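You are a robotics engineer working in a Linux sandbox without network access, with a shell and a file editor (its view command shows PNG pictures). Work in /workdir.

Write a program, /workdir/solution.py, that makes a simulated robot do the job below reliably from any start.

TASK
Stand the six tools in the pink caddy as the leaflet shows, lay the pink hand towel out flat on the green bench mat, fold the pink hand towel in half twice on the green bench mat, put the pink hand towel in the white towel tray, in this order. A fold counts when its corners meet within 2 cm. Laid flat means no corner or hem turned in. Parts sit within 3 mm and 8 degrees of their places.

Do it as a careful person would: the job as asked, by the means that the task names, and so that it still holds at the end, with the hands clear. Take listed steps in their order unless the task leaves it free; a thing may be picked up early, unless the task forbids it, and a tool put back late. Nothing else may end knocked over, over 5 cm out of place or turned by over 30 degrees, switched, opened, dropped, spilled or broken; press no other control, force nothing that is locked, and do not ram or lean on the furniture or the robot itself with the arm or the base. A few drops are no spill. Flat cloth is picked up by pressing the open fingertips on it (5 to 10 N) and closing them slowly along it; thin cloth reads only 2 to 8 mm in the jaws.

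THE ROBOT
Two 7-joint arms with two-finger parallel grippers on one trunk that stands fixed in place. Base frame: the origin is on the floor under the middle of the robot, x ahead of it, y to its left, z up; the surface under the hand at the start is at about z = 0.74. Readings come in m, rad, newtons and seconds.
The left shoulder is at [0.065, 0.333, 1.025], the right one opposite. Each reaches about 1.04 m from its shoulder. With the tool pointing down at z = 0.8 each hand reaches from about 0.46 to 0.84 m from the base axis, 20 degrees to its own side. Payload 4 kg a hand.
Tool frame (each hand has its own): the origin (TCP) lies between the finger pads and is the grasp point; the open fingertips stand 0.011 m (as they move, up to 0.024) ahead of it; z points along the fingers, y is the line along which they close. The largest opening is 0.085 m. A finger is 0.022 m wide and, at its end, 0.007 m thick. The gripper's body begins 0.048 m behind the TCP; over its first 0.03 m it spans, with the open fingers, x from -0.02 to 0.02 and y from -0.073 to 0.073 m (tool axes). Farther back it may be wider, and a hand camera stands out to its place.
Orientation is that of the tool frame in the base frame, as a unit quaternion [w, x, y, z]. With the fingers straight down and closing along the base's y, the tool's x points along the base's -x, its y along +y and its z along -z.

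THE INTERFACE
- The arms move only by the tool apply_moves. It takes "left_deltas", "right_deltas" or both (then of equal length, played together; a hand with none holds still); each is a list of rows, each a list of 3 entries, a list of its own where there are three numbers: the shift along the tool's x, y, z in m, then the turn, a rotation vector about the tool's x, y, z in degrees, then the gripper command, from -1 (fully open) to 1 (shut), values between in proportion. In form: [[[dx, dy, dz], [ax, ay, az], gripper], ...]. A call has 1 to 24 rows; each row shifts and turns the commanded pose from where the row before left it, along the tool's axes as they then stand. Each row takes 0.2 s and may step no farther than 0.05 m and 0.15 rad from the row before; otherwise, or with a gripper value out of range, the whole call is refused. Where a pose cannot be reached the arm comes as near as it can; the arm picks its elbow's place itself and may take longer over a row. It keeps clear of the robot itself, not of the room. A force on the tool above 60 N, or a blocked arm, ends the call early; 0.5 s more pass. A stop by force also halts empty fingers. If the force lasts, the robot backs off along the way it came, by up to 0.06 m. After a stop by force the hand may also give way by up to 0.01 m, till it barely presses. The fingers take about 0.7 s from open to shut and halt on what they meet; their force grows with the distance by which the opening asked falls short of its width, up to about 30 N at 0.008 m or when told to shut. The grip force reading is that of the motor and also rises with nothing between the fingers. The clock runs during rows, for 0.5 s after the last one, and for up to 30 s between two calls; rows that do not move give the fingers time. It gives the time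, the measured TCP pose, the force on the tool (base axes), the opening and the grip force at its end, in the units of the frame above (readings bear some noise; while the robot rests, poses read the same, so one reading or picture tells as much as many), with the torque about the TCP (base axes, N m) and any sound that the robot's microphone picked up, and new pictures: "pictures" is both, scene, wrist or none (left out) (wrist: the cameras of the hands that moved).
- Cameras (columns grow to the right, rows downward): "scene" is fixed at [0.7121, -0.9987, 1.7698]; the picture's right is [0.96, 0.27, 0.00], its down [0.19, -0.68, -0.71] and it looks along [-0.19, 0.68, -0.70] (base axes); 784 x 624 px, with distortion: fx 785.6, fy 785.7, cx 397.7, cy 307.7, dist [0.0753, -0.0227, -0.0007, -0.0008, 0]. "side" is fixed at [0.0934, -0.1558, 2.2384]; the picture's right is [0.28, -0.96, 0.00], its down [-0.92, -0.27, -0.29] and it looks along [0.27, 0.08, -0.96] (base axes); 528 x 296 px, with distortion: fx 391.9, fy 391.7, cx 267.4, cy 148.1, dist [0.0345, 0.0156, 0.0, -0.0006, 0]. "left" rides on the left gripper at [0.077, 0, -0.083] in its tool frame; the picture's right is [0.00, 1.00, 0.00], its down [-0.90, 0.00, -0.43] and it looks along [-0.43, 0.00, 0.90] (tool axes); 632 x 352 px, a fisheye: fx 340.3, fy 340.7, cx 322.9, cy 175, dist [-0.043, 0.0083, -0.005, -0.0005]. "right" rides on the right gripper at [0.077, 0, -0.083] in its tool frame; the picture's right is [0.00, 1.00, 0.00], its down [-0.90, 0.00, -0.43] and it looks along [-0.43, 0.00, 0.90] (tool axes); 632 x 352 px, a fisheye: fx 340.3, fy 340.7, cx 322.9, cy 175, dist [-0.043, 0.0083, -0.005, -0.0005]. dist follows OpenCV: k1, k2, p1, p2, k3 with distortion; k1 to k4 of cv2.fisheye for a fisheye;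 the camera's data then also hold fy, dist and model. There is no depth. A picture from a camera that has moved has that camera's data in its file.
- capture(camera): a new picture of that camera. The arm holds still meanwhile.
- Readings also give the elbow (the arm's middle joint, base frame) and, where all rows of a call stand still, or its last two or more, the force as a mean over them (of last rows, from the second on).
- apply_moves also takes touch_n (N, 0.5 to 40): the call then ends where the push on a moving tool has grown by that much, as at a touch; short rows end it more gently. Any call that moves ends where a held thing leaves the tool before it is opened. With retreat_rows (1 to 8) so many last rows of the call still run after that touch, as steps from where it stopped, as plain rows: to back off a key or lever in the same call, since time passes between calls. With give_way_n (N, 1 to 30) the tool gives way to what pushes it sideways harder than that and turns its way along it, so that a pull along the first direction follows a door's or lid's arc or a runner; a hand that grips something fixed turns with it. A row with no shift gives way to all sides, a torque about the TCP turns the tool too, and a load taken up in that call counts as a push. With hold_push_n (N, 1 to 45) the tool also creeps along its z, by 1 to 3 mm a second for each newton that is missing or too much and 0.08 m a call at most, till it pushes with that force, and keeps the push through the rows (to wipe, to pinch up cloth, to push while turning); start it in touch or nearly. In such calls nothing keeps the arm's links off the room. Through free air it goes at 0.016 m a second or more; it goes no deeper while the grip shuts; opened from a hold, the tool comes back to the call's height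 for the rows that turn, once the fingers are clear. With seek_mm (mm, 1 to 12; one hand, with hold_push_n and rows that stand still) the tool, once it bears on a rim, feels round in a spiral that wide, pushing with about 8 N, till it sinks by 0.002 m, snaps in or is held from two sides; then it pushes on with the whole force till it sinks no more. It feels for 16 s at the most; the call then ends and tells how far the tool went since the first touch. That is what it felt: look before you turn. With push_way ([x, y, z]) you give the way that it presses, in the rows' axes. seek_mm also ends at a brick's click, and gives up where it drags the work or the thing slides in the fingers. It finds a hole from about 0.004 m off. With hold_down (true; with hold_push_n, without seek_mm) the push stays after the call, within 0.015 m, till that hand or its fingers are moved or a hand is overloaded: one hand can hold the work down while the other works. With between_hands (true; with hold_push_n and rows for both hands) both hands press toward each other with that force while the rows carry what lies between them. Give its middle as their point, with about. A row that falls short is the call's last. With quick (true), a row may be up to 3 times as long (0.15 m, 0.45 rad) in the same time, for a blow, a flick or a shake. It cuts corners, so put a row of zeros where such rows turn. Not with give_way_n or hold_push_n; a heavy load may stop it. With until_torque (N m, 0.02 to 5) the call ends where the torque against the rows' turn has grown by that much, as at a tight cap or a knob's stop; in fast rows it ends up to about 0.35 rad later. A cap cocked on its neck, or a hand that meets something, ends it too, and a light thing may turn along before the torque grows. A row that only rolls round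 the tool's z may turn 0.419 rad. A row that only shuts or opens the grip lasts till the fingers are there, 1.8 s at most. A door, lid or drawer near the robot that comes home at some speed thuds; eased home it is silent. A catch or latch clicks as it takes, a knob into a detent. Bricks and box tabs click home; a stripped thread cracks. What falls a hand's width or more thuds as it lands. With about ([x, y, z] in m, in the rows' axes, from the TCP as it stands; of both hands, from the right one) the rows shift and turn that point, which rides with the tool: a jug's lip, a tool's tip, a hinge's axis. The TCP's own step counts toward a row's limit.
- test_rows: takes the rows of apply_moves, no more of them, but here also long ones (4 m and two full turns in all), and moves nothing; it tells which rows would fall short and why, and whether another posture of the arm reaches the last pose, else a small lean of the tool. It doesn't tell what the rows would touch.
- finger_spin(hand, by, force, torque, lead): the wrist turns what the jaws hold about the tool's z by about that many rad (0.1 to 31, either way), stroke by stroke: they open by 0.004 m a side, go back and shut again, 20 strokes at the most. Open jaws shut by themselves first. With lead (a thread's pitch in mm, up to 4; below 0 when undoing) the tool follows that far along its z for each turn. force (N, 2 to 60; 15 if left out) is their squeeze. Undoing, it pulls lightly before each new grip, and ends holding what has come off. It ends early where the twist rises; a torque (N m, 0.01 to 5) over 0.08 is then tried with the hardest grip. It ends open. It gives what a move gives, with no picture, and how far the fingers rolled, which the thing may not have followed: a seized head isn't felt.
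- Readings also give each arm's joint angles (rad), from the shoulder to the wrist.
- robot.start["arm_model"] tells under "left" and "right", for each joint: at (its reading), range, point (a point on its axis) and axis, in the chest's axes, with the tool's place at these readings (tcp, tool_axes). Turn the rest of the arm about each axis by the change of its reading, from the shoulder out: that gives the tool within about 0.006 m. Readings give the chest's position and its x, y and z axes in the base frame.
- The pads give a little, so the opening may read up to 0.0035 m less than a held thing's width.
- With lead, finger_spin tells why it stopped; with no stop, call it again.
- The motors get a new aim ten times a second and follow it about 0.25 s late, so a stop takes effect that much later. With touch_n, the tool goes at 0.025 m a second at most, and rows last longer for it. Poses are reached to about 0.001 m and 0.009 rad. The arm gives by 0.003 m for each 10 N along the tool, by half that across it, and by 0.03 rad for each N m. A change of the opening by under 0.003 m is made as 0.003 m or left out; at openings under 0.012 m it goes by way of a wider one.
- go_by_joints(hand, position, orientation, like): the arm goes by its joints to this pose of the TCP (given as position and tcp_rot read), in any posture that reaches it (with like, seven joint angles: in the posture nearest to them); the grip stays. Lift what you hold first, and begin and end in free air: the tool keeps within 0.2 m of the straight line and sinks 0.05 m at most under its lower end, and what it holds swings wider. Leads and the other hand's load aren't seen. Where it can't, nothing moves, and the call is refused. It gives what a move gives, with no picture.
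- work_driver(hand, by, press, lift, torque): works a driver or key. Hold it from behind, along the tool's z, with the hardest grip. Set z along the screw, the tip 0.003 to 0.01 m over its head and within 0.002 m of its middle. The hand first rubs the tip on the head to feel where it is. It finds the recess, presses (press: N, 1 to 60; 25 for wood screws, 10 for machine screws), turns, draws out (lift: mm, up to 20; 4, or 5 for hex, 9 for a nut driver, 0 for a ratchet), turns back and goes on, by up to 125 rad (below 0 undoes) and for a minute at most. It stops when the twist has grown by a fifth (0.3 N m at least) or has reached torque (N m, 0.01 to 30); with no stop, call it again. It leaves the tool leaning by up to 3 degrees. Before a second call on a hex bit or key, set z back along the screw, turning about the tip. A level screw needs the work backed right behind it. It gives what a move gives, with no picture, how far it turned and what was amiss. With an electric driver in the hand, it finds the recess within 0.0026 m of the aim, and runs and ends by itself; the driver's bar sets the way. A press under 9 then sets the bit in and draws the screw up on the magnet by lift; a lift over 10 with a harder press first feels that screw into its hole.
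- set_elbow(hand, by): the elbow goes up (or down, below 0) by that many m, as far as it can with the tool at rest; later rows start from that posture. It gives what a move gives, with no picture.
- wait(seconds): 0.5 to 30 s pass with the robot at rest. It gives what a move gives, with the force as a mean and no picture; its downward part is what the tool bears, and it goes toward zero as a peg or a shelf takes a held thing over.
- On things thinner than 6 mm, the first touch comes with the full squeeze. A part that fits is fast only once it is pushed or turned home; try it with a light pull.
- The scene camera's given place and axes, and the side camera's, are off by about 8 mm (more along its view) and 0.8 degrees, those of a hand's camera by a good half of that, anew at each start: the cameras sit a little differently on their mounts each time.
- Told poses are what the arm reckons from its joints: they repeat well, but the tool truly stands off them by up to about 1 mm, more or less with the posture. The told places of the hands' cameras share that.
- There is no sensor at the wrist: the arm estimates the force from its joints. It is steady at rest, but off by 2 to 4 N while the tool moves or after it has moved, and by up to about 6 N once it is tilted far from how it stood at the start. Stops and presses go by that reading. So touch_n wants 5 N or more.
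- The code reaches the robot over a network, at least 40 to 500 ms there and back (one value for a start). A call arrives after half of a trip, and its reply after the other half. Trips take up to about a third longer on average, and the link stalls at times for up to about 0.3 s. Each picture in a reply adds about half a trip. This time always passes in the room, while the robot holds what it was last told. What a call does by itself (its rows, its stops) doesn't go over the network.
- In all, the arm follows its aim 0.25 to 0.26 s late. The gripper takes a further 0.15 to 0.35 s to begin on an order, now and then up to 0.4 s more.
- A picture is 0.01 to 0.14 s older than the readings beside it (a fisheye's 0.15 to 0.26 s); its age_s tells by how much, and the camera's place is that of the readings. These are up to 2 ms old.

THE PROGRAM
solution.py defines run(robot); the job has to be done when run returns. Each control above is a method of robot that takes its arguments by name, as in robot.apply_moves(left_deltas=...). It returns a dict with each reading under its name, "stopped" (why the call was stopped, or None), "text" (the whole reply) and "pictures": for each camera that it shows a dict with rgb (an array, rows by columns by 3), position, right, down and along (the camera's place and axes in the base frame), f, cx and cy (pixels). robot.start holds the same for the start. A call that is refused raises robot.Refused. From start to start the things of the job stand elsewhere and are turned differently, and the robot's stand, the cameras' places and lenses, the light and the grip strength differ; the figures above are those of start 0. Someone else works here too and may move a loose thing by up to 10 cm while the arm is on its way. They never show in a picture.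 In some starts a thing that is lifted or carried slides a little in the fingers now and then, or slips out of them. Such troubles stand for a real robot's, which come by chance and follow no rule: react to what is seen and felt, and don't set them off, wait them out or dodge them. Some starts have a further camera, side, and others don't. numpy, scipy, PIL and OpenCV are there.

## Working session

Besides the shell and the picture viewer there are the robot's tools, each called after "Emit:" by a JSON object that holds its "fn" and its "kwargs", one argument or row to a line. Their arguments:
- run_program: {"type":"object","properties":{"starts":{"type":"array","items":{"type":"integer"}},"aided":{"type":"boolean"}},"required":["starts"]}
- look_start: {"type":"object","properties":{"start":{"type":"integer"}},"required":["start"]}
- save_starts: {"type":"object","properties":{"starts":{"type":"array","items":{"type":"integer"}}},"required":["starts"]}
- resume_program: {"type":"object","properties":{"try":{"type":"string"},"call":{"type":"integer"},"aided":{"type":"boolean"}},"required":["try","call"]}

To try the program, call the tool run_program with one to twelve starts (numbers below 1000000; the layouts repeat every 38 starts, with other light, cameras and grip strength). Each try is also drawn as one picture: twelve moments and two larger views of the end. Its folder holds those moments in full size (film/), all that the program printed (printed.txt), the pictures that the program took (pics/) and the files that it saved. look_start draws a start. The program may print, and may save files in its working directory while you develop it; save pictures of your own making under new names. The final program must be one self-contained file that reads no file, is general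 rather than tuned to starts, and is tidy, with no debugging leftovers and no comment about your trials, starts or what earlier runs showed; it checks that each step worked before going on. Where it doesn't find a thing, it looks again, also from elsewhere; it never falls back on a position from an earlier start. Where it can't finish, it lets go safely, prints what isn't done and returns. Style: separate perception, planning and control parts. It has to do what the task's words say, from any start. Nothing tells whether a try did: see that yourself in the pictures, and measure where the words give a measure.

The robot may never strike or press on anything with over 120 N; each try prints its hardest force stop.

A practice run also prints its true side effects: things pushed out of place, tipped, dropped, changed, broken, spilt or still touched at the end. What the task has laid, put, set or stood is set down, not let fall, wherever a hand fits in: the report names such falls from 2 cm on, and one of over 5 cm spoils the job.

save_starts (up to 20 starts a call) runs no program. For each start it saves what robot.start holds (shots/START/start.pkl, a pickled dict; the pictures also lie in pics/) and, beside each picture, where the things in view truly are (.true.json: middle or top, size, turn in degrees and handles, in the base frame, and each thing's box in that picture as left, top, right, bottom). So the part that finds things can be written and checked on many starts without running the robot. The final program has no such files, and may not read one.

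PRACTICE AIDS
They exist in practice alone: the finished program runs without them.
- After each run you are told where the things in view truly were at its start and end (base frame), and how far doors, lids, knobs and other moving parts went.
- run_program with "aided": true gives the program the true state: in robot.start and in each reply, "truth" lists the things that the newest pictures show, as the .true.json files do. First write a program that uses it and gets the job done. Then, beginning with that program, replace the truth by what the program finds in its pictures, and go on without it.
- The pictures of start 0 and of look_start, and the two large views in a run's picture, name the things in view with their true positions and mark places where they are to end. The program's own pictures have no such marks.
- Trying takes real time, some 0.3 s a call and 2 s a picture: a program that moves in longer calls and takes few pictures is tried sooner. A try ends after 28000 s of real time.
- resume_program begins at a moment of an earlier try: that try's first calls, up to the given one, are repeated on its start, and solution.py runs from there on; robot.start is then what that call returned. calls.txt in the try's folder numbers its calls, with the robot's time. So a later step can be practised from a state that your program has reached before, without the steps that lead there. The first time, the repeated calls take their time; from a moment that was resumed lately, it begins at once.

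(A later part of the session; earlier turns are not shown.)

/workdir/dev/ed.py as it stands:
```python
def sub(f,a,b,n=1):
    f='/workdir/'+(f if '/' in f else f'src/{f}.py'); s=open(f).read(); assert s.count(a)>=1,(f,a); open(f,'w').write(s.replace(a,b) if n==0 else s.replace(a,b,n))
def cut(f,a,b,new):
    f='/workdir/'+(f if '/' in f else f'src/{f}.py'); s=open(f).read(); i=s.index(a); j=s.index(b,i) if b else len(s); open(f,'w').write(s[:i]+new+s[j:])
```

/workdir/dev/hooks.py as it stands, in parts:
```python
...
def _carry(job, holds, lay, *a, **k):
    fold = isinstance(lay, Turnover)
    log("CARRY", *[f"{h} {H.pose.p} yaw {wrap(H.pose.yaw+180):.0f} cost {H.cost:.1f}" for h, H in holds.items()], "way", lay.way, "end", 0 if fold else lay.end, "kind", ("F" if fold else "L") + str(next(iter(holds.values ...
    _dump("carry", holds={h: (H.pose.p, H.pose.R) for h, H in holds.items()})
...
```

View /workdir/view/v.png

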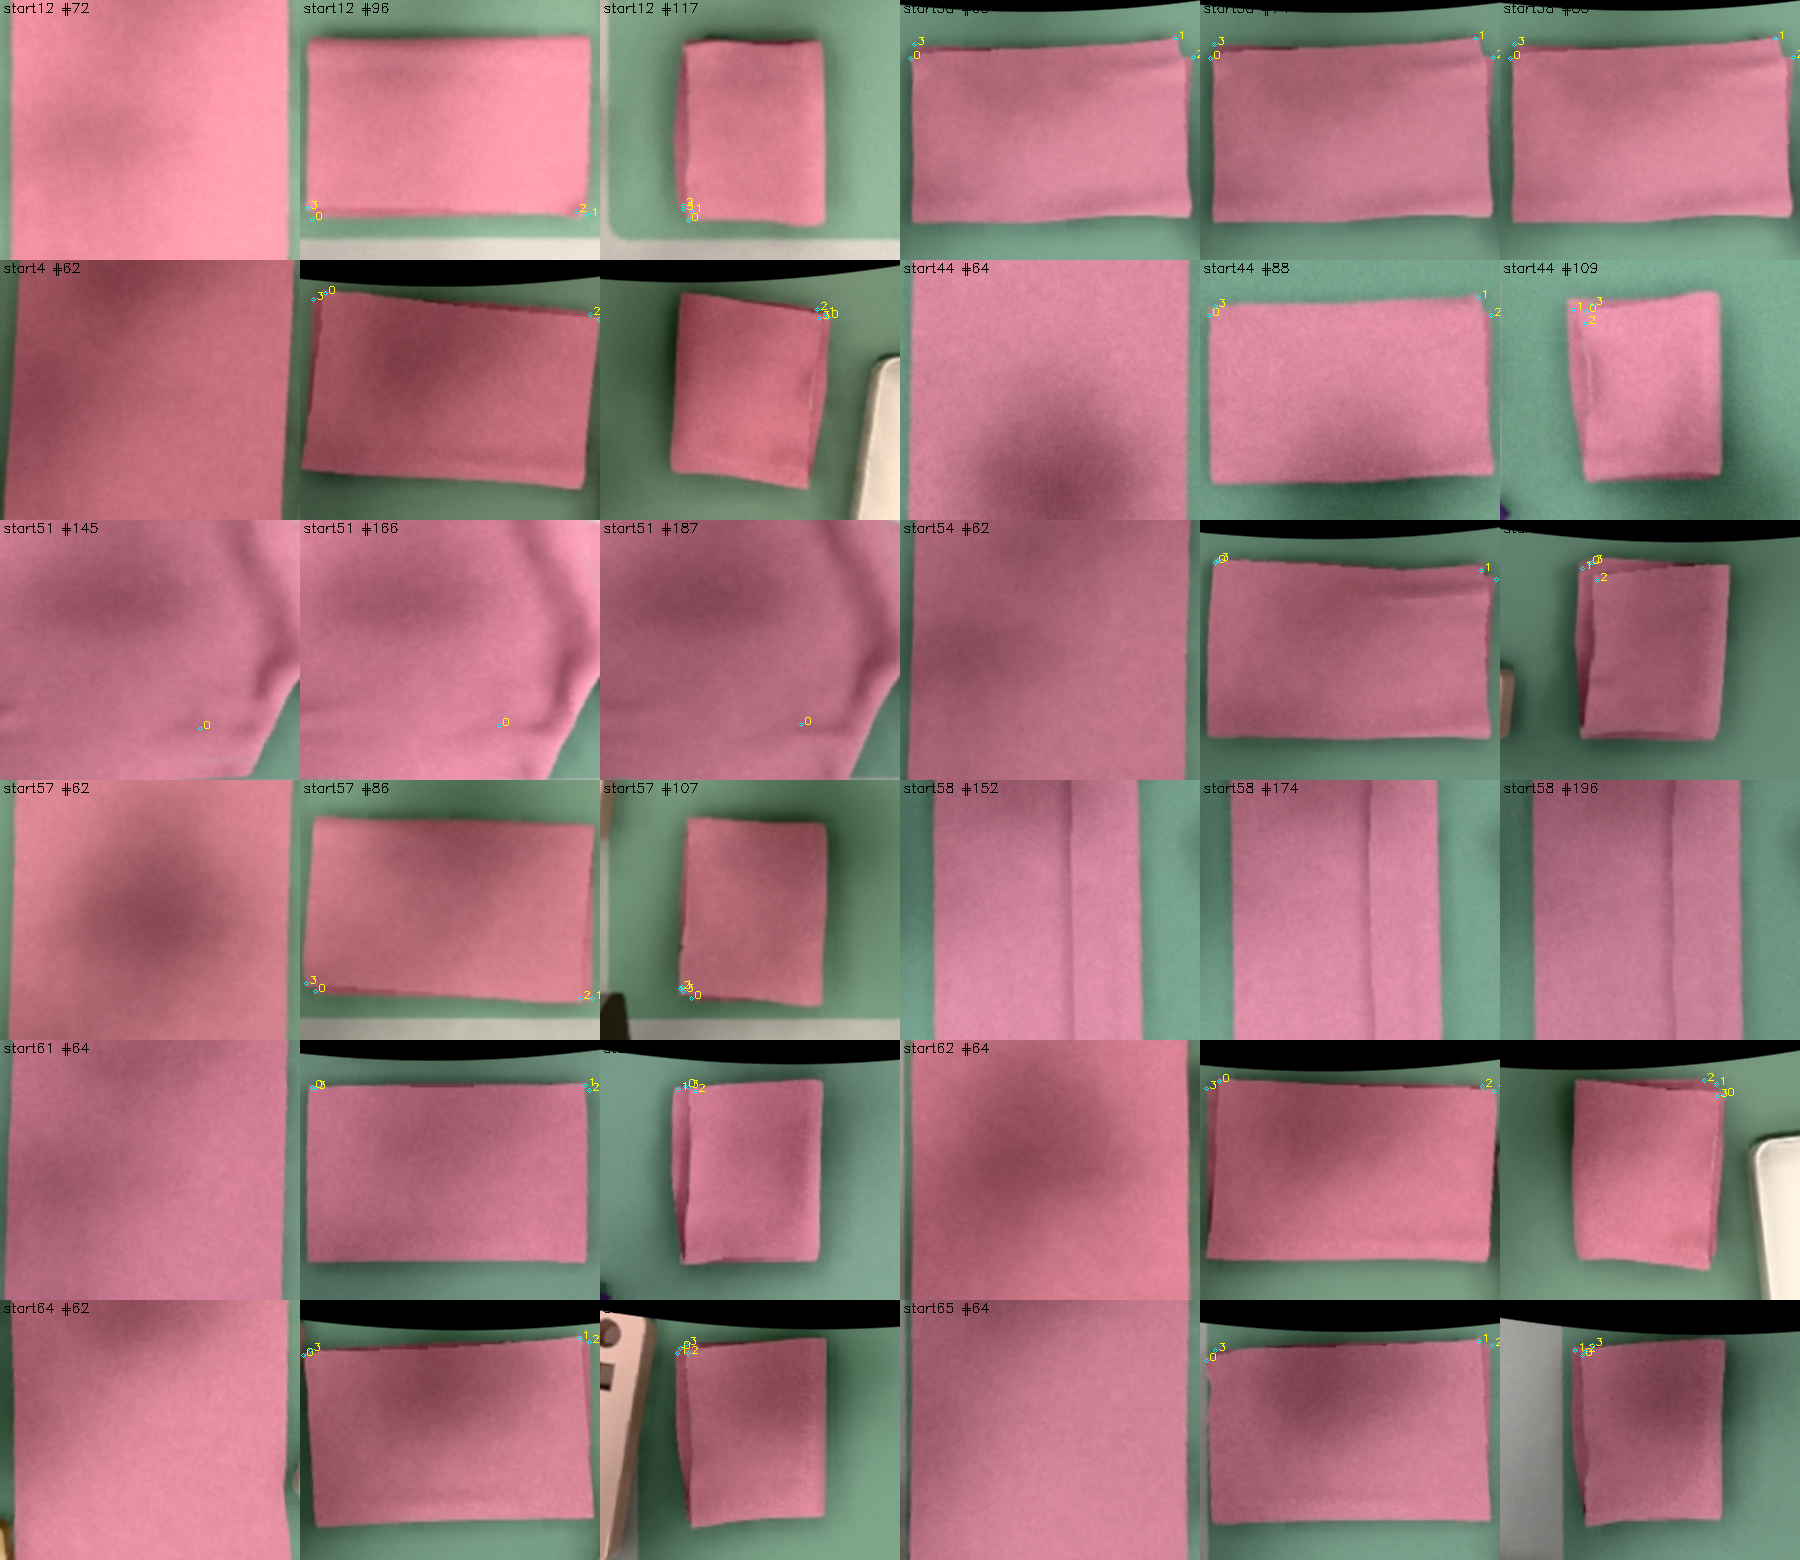

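```bash
cd /workdir; python - <<'E'
import sys; sys.path.insert(0,'dev')
from ed import *
sub('dev/hooks.py',' "end", 0 if fold else lay.end,','')
E
cat dev/f1.py; python dev/f1.py '053_*' '050_*'; python dev/tw.py 053_start51 053_start58; python - <<'E'
import cv2
im=cv2.imread('/workdir/view/v.png'); im=im[[*range(0,340),*range(680,1020)]]; cv2.imwrite('/workdir/view/v.png',im)
E
```

```text
import sys,re,glob,ast,numpy as np
for f in sorted(sum([glob.glob(f'/workdir/runs/{p}/log.txt') for p in sys.argv[1:]],[]),key=lambda f:int(f.split('start')[-1].split('/')[0])):
    L=open(f).read().split('\n'); idx=[i for i,l in enumerate(L) if 'CARRY' in l and l.endswith('F1')]
    for i0 in idx:
        way=float(L[i0].split(' way ')[1].split()[0]); u=np.array([np.cos(np.radians(way)),np.sin(np.radians(way))]); v=np.array([-u[1],u[0]])
        T=lambda l:np.array(ast.literal_eval(re.search(r'\[\[.*?\]\]',l).group()),float)
        pre=[l for l in L[:i0] if "TOWEL look" in l]
        if not pre: continue
        c0=T(pre[-1]); tw={}; hands={}; last=None
        for l in L[i0+1:]:
            m=re.findall(r'\| [lr] (\[.*?\])',l)
            if len(m)==2: last=sorted([np.array(ast.literal_eval(x))*1e3 for x in m],key=lambda p:-p[:2]@v)
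            if 'hold_push' in l and 'P' not in hands: hands['P']=last
            if 'TOWEL' in l:
                tag=l.split('TOWEL')[1].split()[0]; tw[tag]=T(l); hands[tag]=last
                if tag=='look': break
        if 'laid' not in tw: continue
        rear=sorted(np.argsort(c0[:,:2]@u)[:2],key=lambda i:-c0[i,:2]@v); out=[]
        for k,r in enumerate(rear):
            a=lambda c,i:c[i,:2]@u; P=hands['P'][k][:2]@u; F=3-r; E=hands['laid'][k][:2]@u
            out.append(f"len {a(c0,F)-a(c0,r):.0f} hem {P-a(c0,r):.0f} slide {a(c0,F)-a(tw['hang'],F):.0f}+{a(tw['hang'],F)-a(tw['laid'],F):.0f}+{a(tw['laid'],F)-a(tw['look'],F):.0f} Fz {tw['hang'][F,2]-740:.0f} E-F {E-a(tw['laid'],F):.0f} la {a(tw['laid'],r)-E:+.0f}^{tw['laid'][r,2]-740:.0f} tip-E {a(tw['look'],r)-E:.0f} over {a(tw['look'],r)-a(tw['look'],F):+.0f}^{tw['look'][r,2]-740:.0f}")
        print(f.split('/')[-2][9:].ljust(2),' || '.join(out))
1  len 358 hem 8 slide 10+31+1 Fz 8 E-F -24 la +1^16 tip-E 10 over -13^17 || len 357 hem 5 slide 6+33+0 Fz 3 E-F -18 la +0^21 tip-E 18 over -0^13
2  len 358 hem 6 slide 4+35+0 Fz 7 E-F -22 la +0^21 tip-E 16 over -6^12 || len 357 hem 8 slide 4+32+0 Fz 3 E-F -12 la +1^25 tip-E 16 over +4^14
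3  len 356 hem 2 slide 3+32+2 Fz 5 E-F -22 la +1^6 tip-E 3 over -17^8 || len 355 hem 5 slide 3+34+0 Fz 3 E-F -14 la -0^24 tip-E 17 over +3^16
4  len 358 hem 11 slide 4+2+0 Fz 7 E-F -12 la -0^24 tip-E 19 over +7^12 || len 357 hem 7 slide 6+1+0 Fz 3 E-F -22 la +1^32 tip-E 17 over -5^12
5  len 352 hem 6 slide 1+96+-1 Fz 8 E-F -17 la +0^18 tip-E 16 over -2^13 || len 359 hem 6 slide 8+92+2 Fz 3 E-F -16 la -1^25 tip-E 14 over -0^12
7  len 356 hem 8 slide 4+65+0 Fz 5 E-F -17 la -1^25 tip-E 15 over -2^13 || len 358 hem 8 slide 7+64+0 Fz 3 E-F -17 la -0^31 tip-E 19 over +2^10
8  len 358 hem 5 slide 7+3+-2 Fz 6 E-F -12 la +2^10 tip-E 14 over -0^10 || len 358 hem 4 slide 9+0+0 Fz 4 E-F -25 la +1^30 tip-E 19 over -6^10
9  len 358 hem 8 slide 9+58+0 Fz 7 E-F -21 la -0^24 tip-E 18 over -3^12 || len 356 hem 6 slide 7+61+-0 Fz 3 E-F -8 la +0^25 tip-E 15 over +7^13
10 len 358 hem 3 slide 9+0+0 Fz 4 E-F -18 la -0^21 tip-E 18 over -0^11 || len 352 hem 4 slide 6+0+0 Fz 5 E-F -25 la -0^33 tip-E 18 over -7^10
11 len 355 hem 1 slide 5+0+1 Fz 4 E-F -17 la -1^22 tip-E 15 over -1^9 || len 357 hem 6 slide 16+-6+0 Fz 4 E-F -34 la -1^28 tip-E 30 over -4^10
12 len 356 hem 7 slide 12+0+-1 Fz 4 E-F -21 la +0^19 tip-E 18 over -4^22 || len 355 hem 6 slide 8+0+0 Fz 4 E-F -27 la +0^26 tip-E 16 over -11^10
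14 len 357 hem 3 slide 8+0+0 Fz 4 E-F -18 la -0^18 tip-E 14 over -4^9 || len 358 hem 6 slide 11+-1+-0 Fz 4 E-F -23 la -0^30 tip-E 15 over -8^12
15 len 358 hem 8 slide 4+92+1 Fz 7 E-F -19 la +1^10 tip-E 3 over -15^8 || len 357 hem 8 slide 5+92+0 Fz 3 E-F -14 la +1^29 tip-E 20 over +5^12
38 len 357 hem 5 slide 8+4+2 Fz 6 E-F -25 la +1^11 tip-E 9 over -14^8 || len 352 hem 8 slide 22+-2+1 Fz 3 E-F -29 la -1^17 tip-E 47 over +19^17
44 len 358 hem 11 slide 5+61+-0 Fz 3 E-F -23 la -0^17 tip-E 14 over -9^11 || len 355 hem 8 slide 13+56+0 Fz 7 E-F -14 la -0^33 tip-E 32 over +18^6
54 len 357 hem 9 slide 11+3+-1 Fz 7 E-F -27 la +0^38 tip-E 26 over -2^9 || len 357 hem 8 slide 30+-2+-0 Fz 3 E-F -39 la -2^11 tip-E 47 over +9^21
57 len 357 hem 5 slide 8+2+0 Fz 4 E-F -19 la -0^23 tip-E 20 over +0^12 || len 357 hem 9 slide 12+-1+-1 Fz 4 E-F -27 la -0^25 tip-E 19 over -9^10
61 len 357 hem 8 slide 13+7+-2 Fz 3 E-F -23 la -0^35 tip-E 26 over +1^9 || len 353 hem 9 slide 11+0+0 Fz 3 E-F -16 la +1^33 tip-E 21 over +5^13
62 len 357 hem 9 slide 7+5+0 Fz 7 E-F -15 la -0^31 tip-E 23 over +8^9 || len 355 hem 9 slide 11+-1+0 Fz 3 E-F -29 la -1^36 tip-E 23 over -6^7
64 len 357 hem 11 slide 7+1+-1 Fz 7 E-F -21 la +0^25 tip-E 17 over -5^11 || len 357 hem 9 slide 3+2+0 Fz 3 E-F -14 la -0^30 tip-E 18 over +4^12
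65 len 357 hem 8 slide 8+11+-5 Fz 7 E-F -13 la +2^12 tip-E 8 over -10^9 || len 358 hem 7 slide 7+1+0 Fz 3 E-F -16 la -1^29 tip-E 20 over +4^13
```

View /workdir/view/v.png

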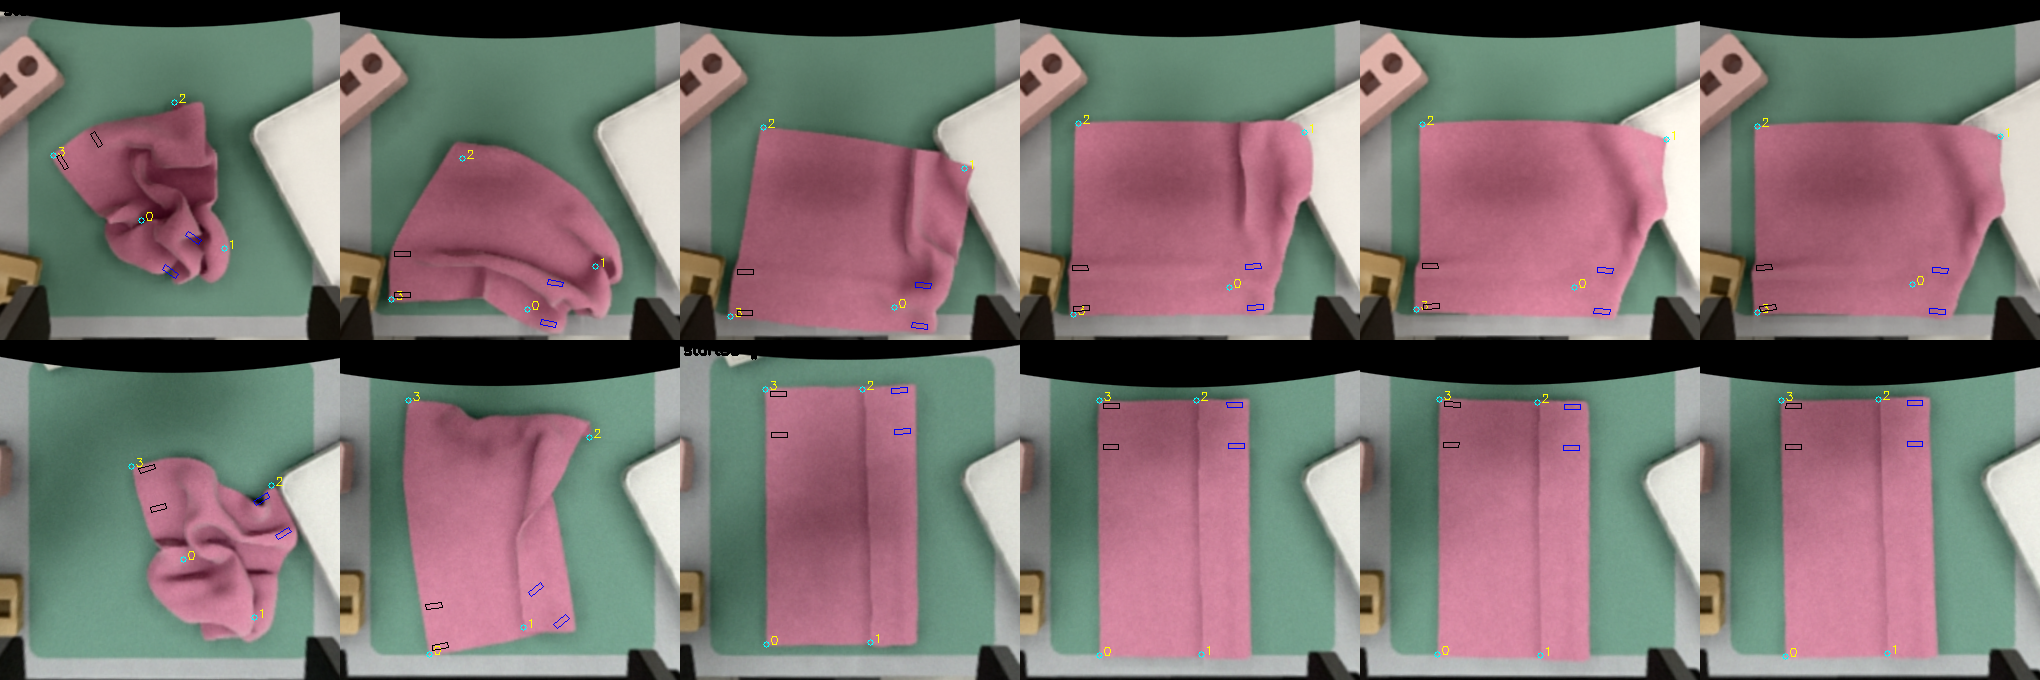

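```bash
cd /workdir; wc -l src/*.py; cat src/e_towel.py
```

```text
   111 src/a_core.py
   253 src/b_model.py
     1 src/b_model0.py
   103 src/c_cam.py
   173 src/c_find.py
   151 src/c_fit.py
   181 src/c_towel.py
   426 src/d_cloth.py
    99 src/d_kin.py
   268 src/d_plan.py
   182 src/e_rig.py
   233 src/e_tools.py
   254 src/e_towel.py
    10 src/f_run.py
  2445 total


# ---------------------------------------------------------------- the towel


class TowelJob:
    """Spreads the towel, folds it twice and puts it in the tray."""

    def __init__(self, bench):
        self.bench, self.rig, self.things = bench, bench.rig, bench.things
        self.view, self.place, self.away = None, None, True
        self.ways = []

    def arounds(self, *ignored):
        things = {shape: pose for shape, pose in self.things.items() if shape not in ignored}
        return {hand: Surroundings(self.rig.arms[hand], things) for hand in HANDS}

    @property
    def top(self):
        """The height at which the towel's outline lies."""
        return BENCH_Z + (1, 2, 4)[len(self.ways)] * CLOTH

    def look(self, target=None, eye="left"):
        """The towel as it lies, seen from above."""
        if target is None:
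            target = self.things[MAT].p[:2] if self.place is None else self.place[0]
        self.bench.park(other(eye))
        views = []
        for yaw, height in ((180, 0.5), (180, 0.55), (90, 0.5), (270, 0.5)):
            view = self.bench.look_at(eye, target, yaw, height, 8)
            if view is None:
                continue
            views.append(view)
            outline = towel_outline([view], self.things[MAT], self.top)
            if outline is not None:
                if seen_whole(outline, view):
                    self.view = view
                    return Sheet(outline)
                target = (outline.min(axis=0) + outline.max(axis=0)) / 2
        outline = towel_outline(views, self.things[MAT], self.top) if views else None
        if outline is None:
            raise Setback("the towel was not found")
        self.view = views[-1]
        return Sheet(outline)

    def find_tray(self):
        """Finds the tray in the last view, or else by further looks."""
        mat = self.things[MAT]
        targets = [(mat.p + [0, -0.25, 0], yaw) for yaw in (180, 90, 270)]
        self.things[TRAY] = find_tray(self.view, mat) or self.bench.search(
            "left", lambda view: find_tray(view, mat), targets, "tray")

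    def holding(self, hands):
        return [hand for hand in hands if self.rig.width(hand) > 0.0015]

    def pinch(self, poses, push=8):
        """Presses the open fingertips on the cloth and closes them along it."""
        rig = self.rig
        rig.glide({hand: [pose.raised(0.014)] for hand, pose in poses.items()}, step=0.02)
        rig.glide({hand: [pose.raised(-0.002)] for hand, pose in poses.items()}, step=0.004, touch_n=10)
        rig.set_fingers(poses, None, rows=5, rest=0, hold_push_n=push)
        rig.set_fingers(poses, 0.0, rows=5, rest=0, hold_push_n=push)
        for _ in range(2):
            if self.shift(dict.fromkeys(poses, 0.008 * UP), step=0.004, rest=2):
                break

    def approach(self, holds, height=HOVER):
        """Brings the open hands over their pinches; two of them come the last part together, each from its side."""
        bench, arms = self.bench, self.rig.arms
        self.rig.set_fingers(holds, max(hold.pinch.opening for hold in holds.values()), rest=0)
        if len(holds) == 1:
            bench.park(other(*holds))
        for hand in sorted(holds):
            bench.travel(hand, (aside if len(holds) == 2 else above)(arms[hand], holds[hand].pose))
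        self.rig.glide({hand: [above(arms[hand], hold.pose), hold.pose.raised(height)] for hand, hold in holds.items()})

    def take_hold(self, holds, push=8):
        """Pinches the towel with each of the hands; one that gets nothing tries again. True if all hold it."""
        rig = self.rig
        opening = max(hold.pinch.opening for hold in holds.values())
        empty = list(holds)
        for attempt in range(2):
            if attempt:
                rig.set_fingers(empty, opening)
            self.pinch({hand: holds[hand].pose for hand in empty}, push)
            empty = [hand for hand in holds if hand not in self.holding(holds)]
            if not empty:
                return True
        rig.glide({hand: [hold.pose.raised(0.008)] for hand, hold in holds.items()}, step=0.01)
        rig.set_fingers(holds, opening, rows=3)
        self.lift_off(holds)
        return False

    def shift(self, shifts, opening=None, **manner):
        return self.rig.glide({hand: [self.rig.aims[hand].shifted(by)] for hand, by in shifts.items()}, opening, **manner)

    def lift_off(self, hands):
        """Takes the hands up from the cloth; two of them then part."""
        rig = self.rig
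        rig.glide({hand: [rig.arms[hand].within_reach(rig.aims[hand].raised(HOVER))] for hand in hands}, step=0.02)
        if len(hands) == 2:
            rig.glide({hand: [place(rig.arms[hand], rig.aims[hand]) for place in (above, aside)] for hand in hands})

    def let_go(self, holds, lay):
        """Wipes the pinched pleat out as the fingers open, or else tips it forward."""
        moves = {hand: lay.leaving(hold.end, hold.pinch.opening) for hand, hold in holds.items()}
        first, second, openings = ({hand: move[k] for hand, move in moves.items()} for k in range(3))
        if lay.wipes:
            self.shift(dict.fromkeys(holds, -0.012 * UP), step=0.004, touch_n=7)
            self.shift(first, max(openings.values()), rows=8, rest=1, hold_push_n=6)
            self.shift(second, step=0.006, hold_push_n=6)
        else:
            self.rig.set_fingers(holds, max(openings.values()), rows=2, rest=2)
            self.shift(first, step=0.008)
            self.shift(second, step=0.008)
        self.lift_off(holds)

    def carry(self, holds, lay, push=8):
        """Pinches the towel, lifts it till it hangs free, draws it taut and lays it."""
        rig = self.rig
        self.approach(holds)
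        if not self.take_hold(holds, push):
            return
        points = [hold.pose.to_world(UP * fingertip_reach(0.0)) for hold in holds.values()]
        span = min(np.linalg.norm(points[0] - points[-1]), lay.span)
        rig.glide({hand: hold.lifting(lay, span) for hand, hold in holds.items()}, step=0.025, rest=1)
        if lay.span > span + 0.002 and len(self.holding(holds)) == 2:
            if rig.glide({hand: hold.laying(lay, lay.span)[:1] for hand, hold in holds.items()}, step=0.004, touch_n=5):
                span = lay.span
            else:
                tips = [rig.pose(hand).to_world(UP * fingertip_reach(0.0)) for hand in HANDS]
                span = np.linalg.norm(tips[0] - tips[1]) - 0.006
        rig.glide({hand: hold.laying(lay, span) for hand, hold in holds.items()}, step=0.025)
        self.let_go(holds, lay)

    def corner_offset(self, hand, corner, way, lay, side):
        """How far from its expected place the hand's camera shows a corner at the end that faces the way."""
        return corner_offset(self.rig.look(hand), corner, direction(way), side * direction(lay.way + 90),
                             lay.fold.inset, BENCH_Z + lay.fold.layers * CLOTH)

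    def turn_over(self, holds, lay):
        """Pinches an edge, carries it over and brushes its hem open; each hand aims by its own camera.

        False if the edge was not where it had been, or could not be gripped.
        """
        rig = self.rig
        self.approach(holds, 0.105)
        for hand, hold in holds.items():
            side = hold.pinch.side
            corner = hold.pinch.point - lay.fold.hem * direction(lay.way) + side * lay.fold.inset * direction(lay.way + 90)
            offset = self.corner_offset(hand, corner, lay.way + 180, lay, side)
            if offset is None:
                self.lift_off(holds)
                return False
            hold.pose, lay.starts[side] = hold.pose.shifted(at_height(offset, 0.0)), lay.starts[side] + offset
        if not self.take_hold(holds):
            return False
        rig.glide({hand: hold.laying(lay, lay.span)[:5] for hand, hold in holds.items()}, step=0.018, rest=1)
        for hand, hold in holds.items():
            side = hold.pinch.side
            offset = self.corner_offset(hand, lay.goals[side], lay.way, lay, side)
            if offset is not None:
                lay.goals[side] = lay.goals[side] + offset
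        rig.glide({hand: hold.laying(lay, lay.span)[5:] for hand, hold in holds.items()}, step=0.018)
        self.let_go(holds, lay)
        return True

    def calibrate(self):
        """Finds how the right hand's camera sits, from views of the mat from three sides."""
        self.bench.park("left")
        views = self.bench.look_round("right", self.things[MAT].p + [-0.07, -0.05, 0], (0, -90, 180), 0.3)
        if len(views) > 1:
            self.rig.mount_errors["right"] = calibrate(views, self.things, [MAT])[0]

    def lies_flat(self, sheet):
        return (sheet.is_flat() and off_footprint(MAT, self.things[MAT], sheet.outline).max() < 0.012
                and not has_flap(self.view, sheet, self.top))

    def spread(self, sheet):
        """Takes the towel by one edge after the other till it lies flat on the mat."""
        self.ways = []
        for _ in range(8):
            if self.lies_flat(sheet):
                return sheet
            plan = plan_spreading(self.arounds(), sheet.outline, self.place, self.away)
            if plan is None:
                raise Setback("the towel cannot be gripped where it lies")
            self.away = abs(wrap(plan[1].way)) > 90
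            self.carry(*plan)
            sheet = self.look()
        raise Setback("the towel does not lie flat")

    def fold_once(self, sheet):
        """Folds the flat towel. Gives it as it then lies, and the way for the second fold."""
        for fold in FIRST_FOLDS + FIRST_FOLDS[-1:]:
            plan = plan_folding(self.arounds(), sheet, fold)
            if plan is None:
                raise Setback("the towel cannot be folded where it lies")
            (holds, lay), second_way = plan
            if self.turn_over(holds, lay):
                self.ways = [lay.way]
                return self.look(), second_way
            sheet = self.spread(self.look())
        raise Setback("the towel's hem could not be gripped")

    def fold_again(self, sheet, way):
        """Folds the once folded towel. Gives it as it then lies."""
        for _ in range(3):
            plans = (plan_second_fold(self.arounds(), sheet, self.ways[0], way + turn) for turn in (0, 180))
            plan = next(filter(None, plans), None)
            if plan is None:
                raise Setback("the towel cannot be folded a second time where it lies")
            if self.turn_over(*plan):
                self.ways.append(plan[1].way)
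                return self.look()
            sheet = self.look()
            if not sheet.is_folded(1):
                break
        return sheet

    def is_neat(self, sheet):
        """Whether the towel lies folded twice with its corners together."""
        return (len(self.ways) == 2 and sheet.is_folded(2) and not has_flap(self.view, sheet, self.top)
                and corner_spread(self.view, sheet, self.ways[1], self.ways[0], self.top) < FOLD_TOLERANCE)

    def move_packet(self, pinch, plan):
        if plan is None:
            raise Setback("the folded towel cannot be gripped where it lies")
        self.carry(*plan)
        self.ways = [way + plan[1].way - pinch.outward for way in self.ways]

    def stow(self, sheet):
        for _ in range(1):
            self.find_tray()
            tray = self.things[TRAY]
            pinch = pinch_at_crease(sheet, self.ways[1] + 180, tray)
            self.move_packet(pinch, plan_stowing(self.arounds(TRAY), pinch, tray))
            sheet = self.look(tray.p[:2], "right" if tray.p[1] < -0.15 else "left")
            self.is_neat(sheet)

    def run(self):
        for shape in [shape for shape in self.things if shape.name == "towel"]:
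            del self.things[shape]
        self.calibrate()
        sheet = self.look()
        self.things[MAT] = find_mat([self.view]) or self.things[MAT]
        self.find_tray()
        self.place = plan_spread_place(self.things)
        sheet, second_way = self.fold_once(self.spread(sheet))
        if not sheet.is_folded(1):
            raise Setback("bad first fold")
        sheet = self.fold_again(sheet, second_way)
        self.is_neat(sheet)
        self.stow(sheet)
```

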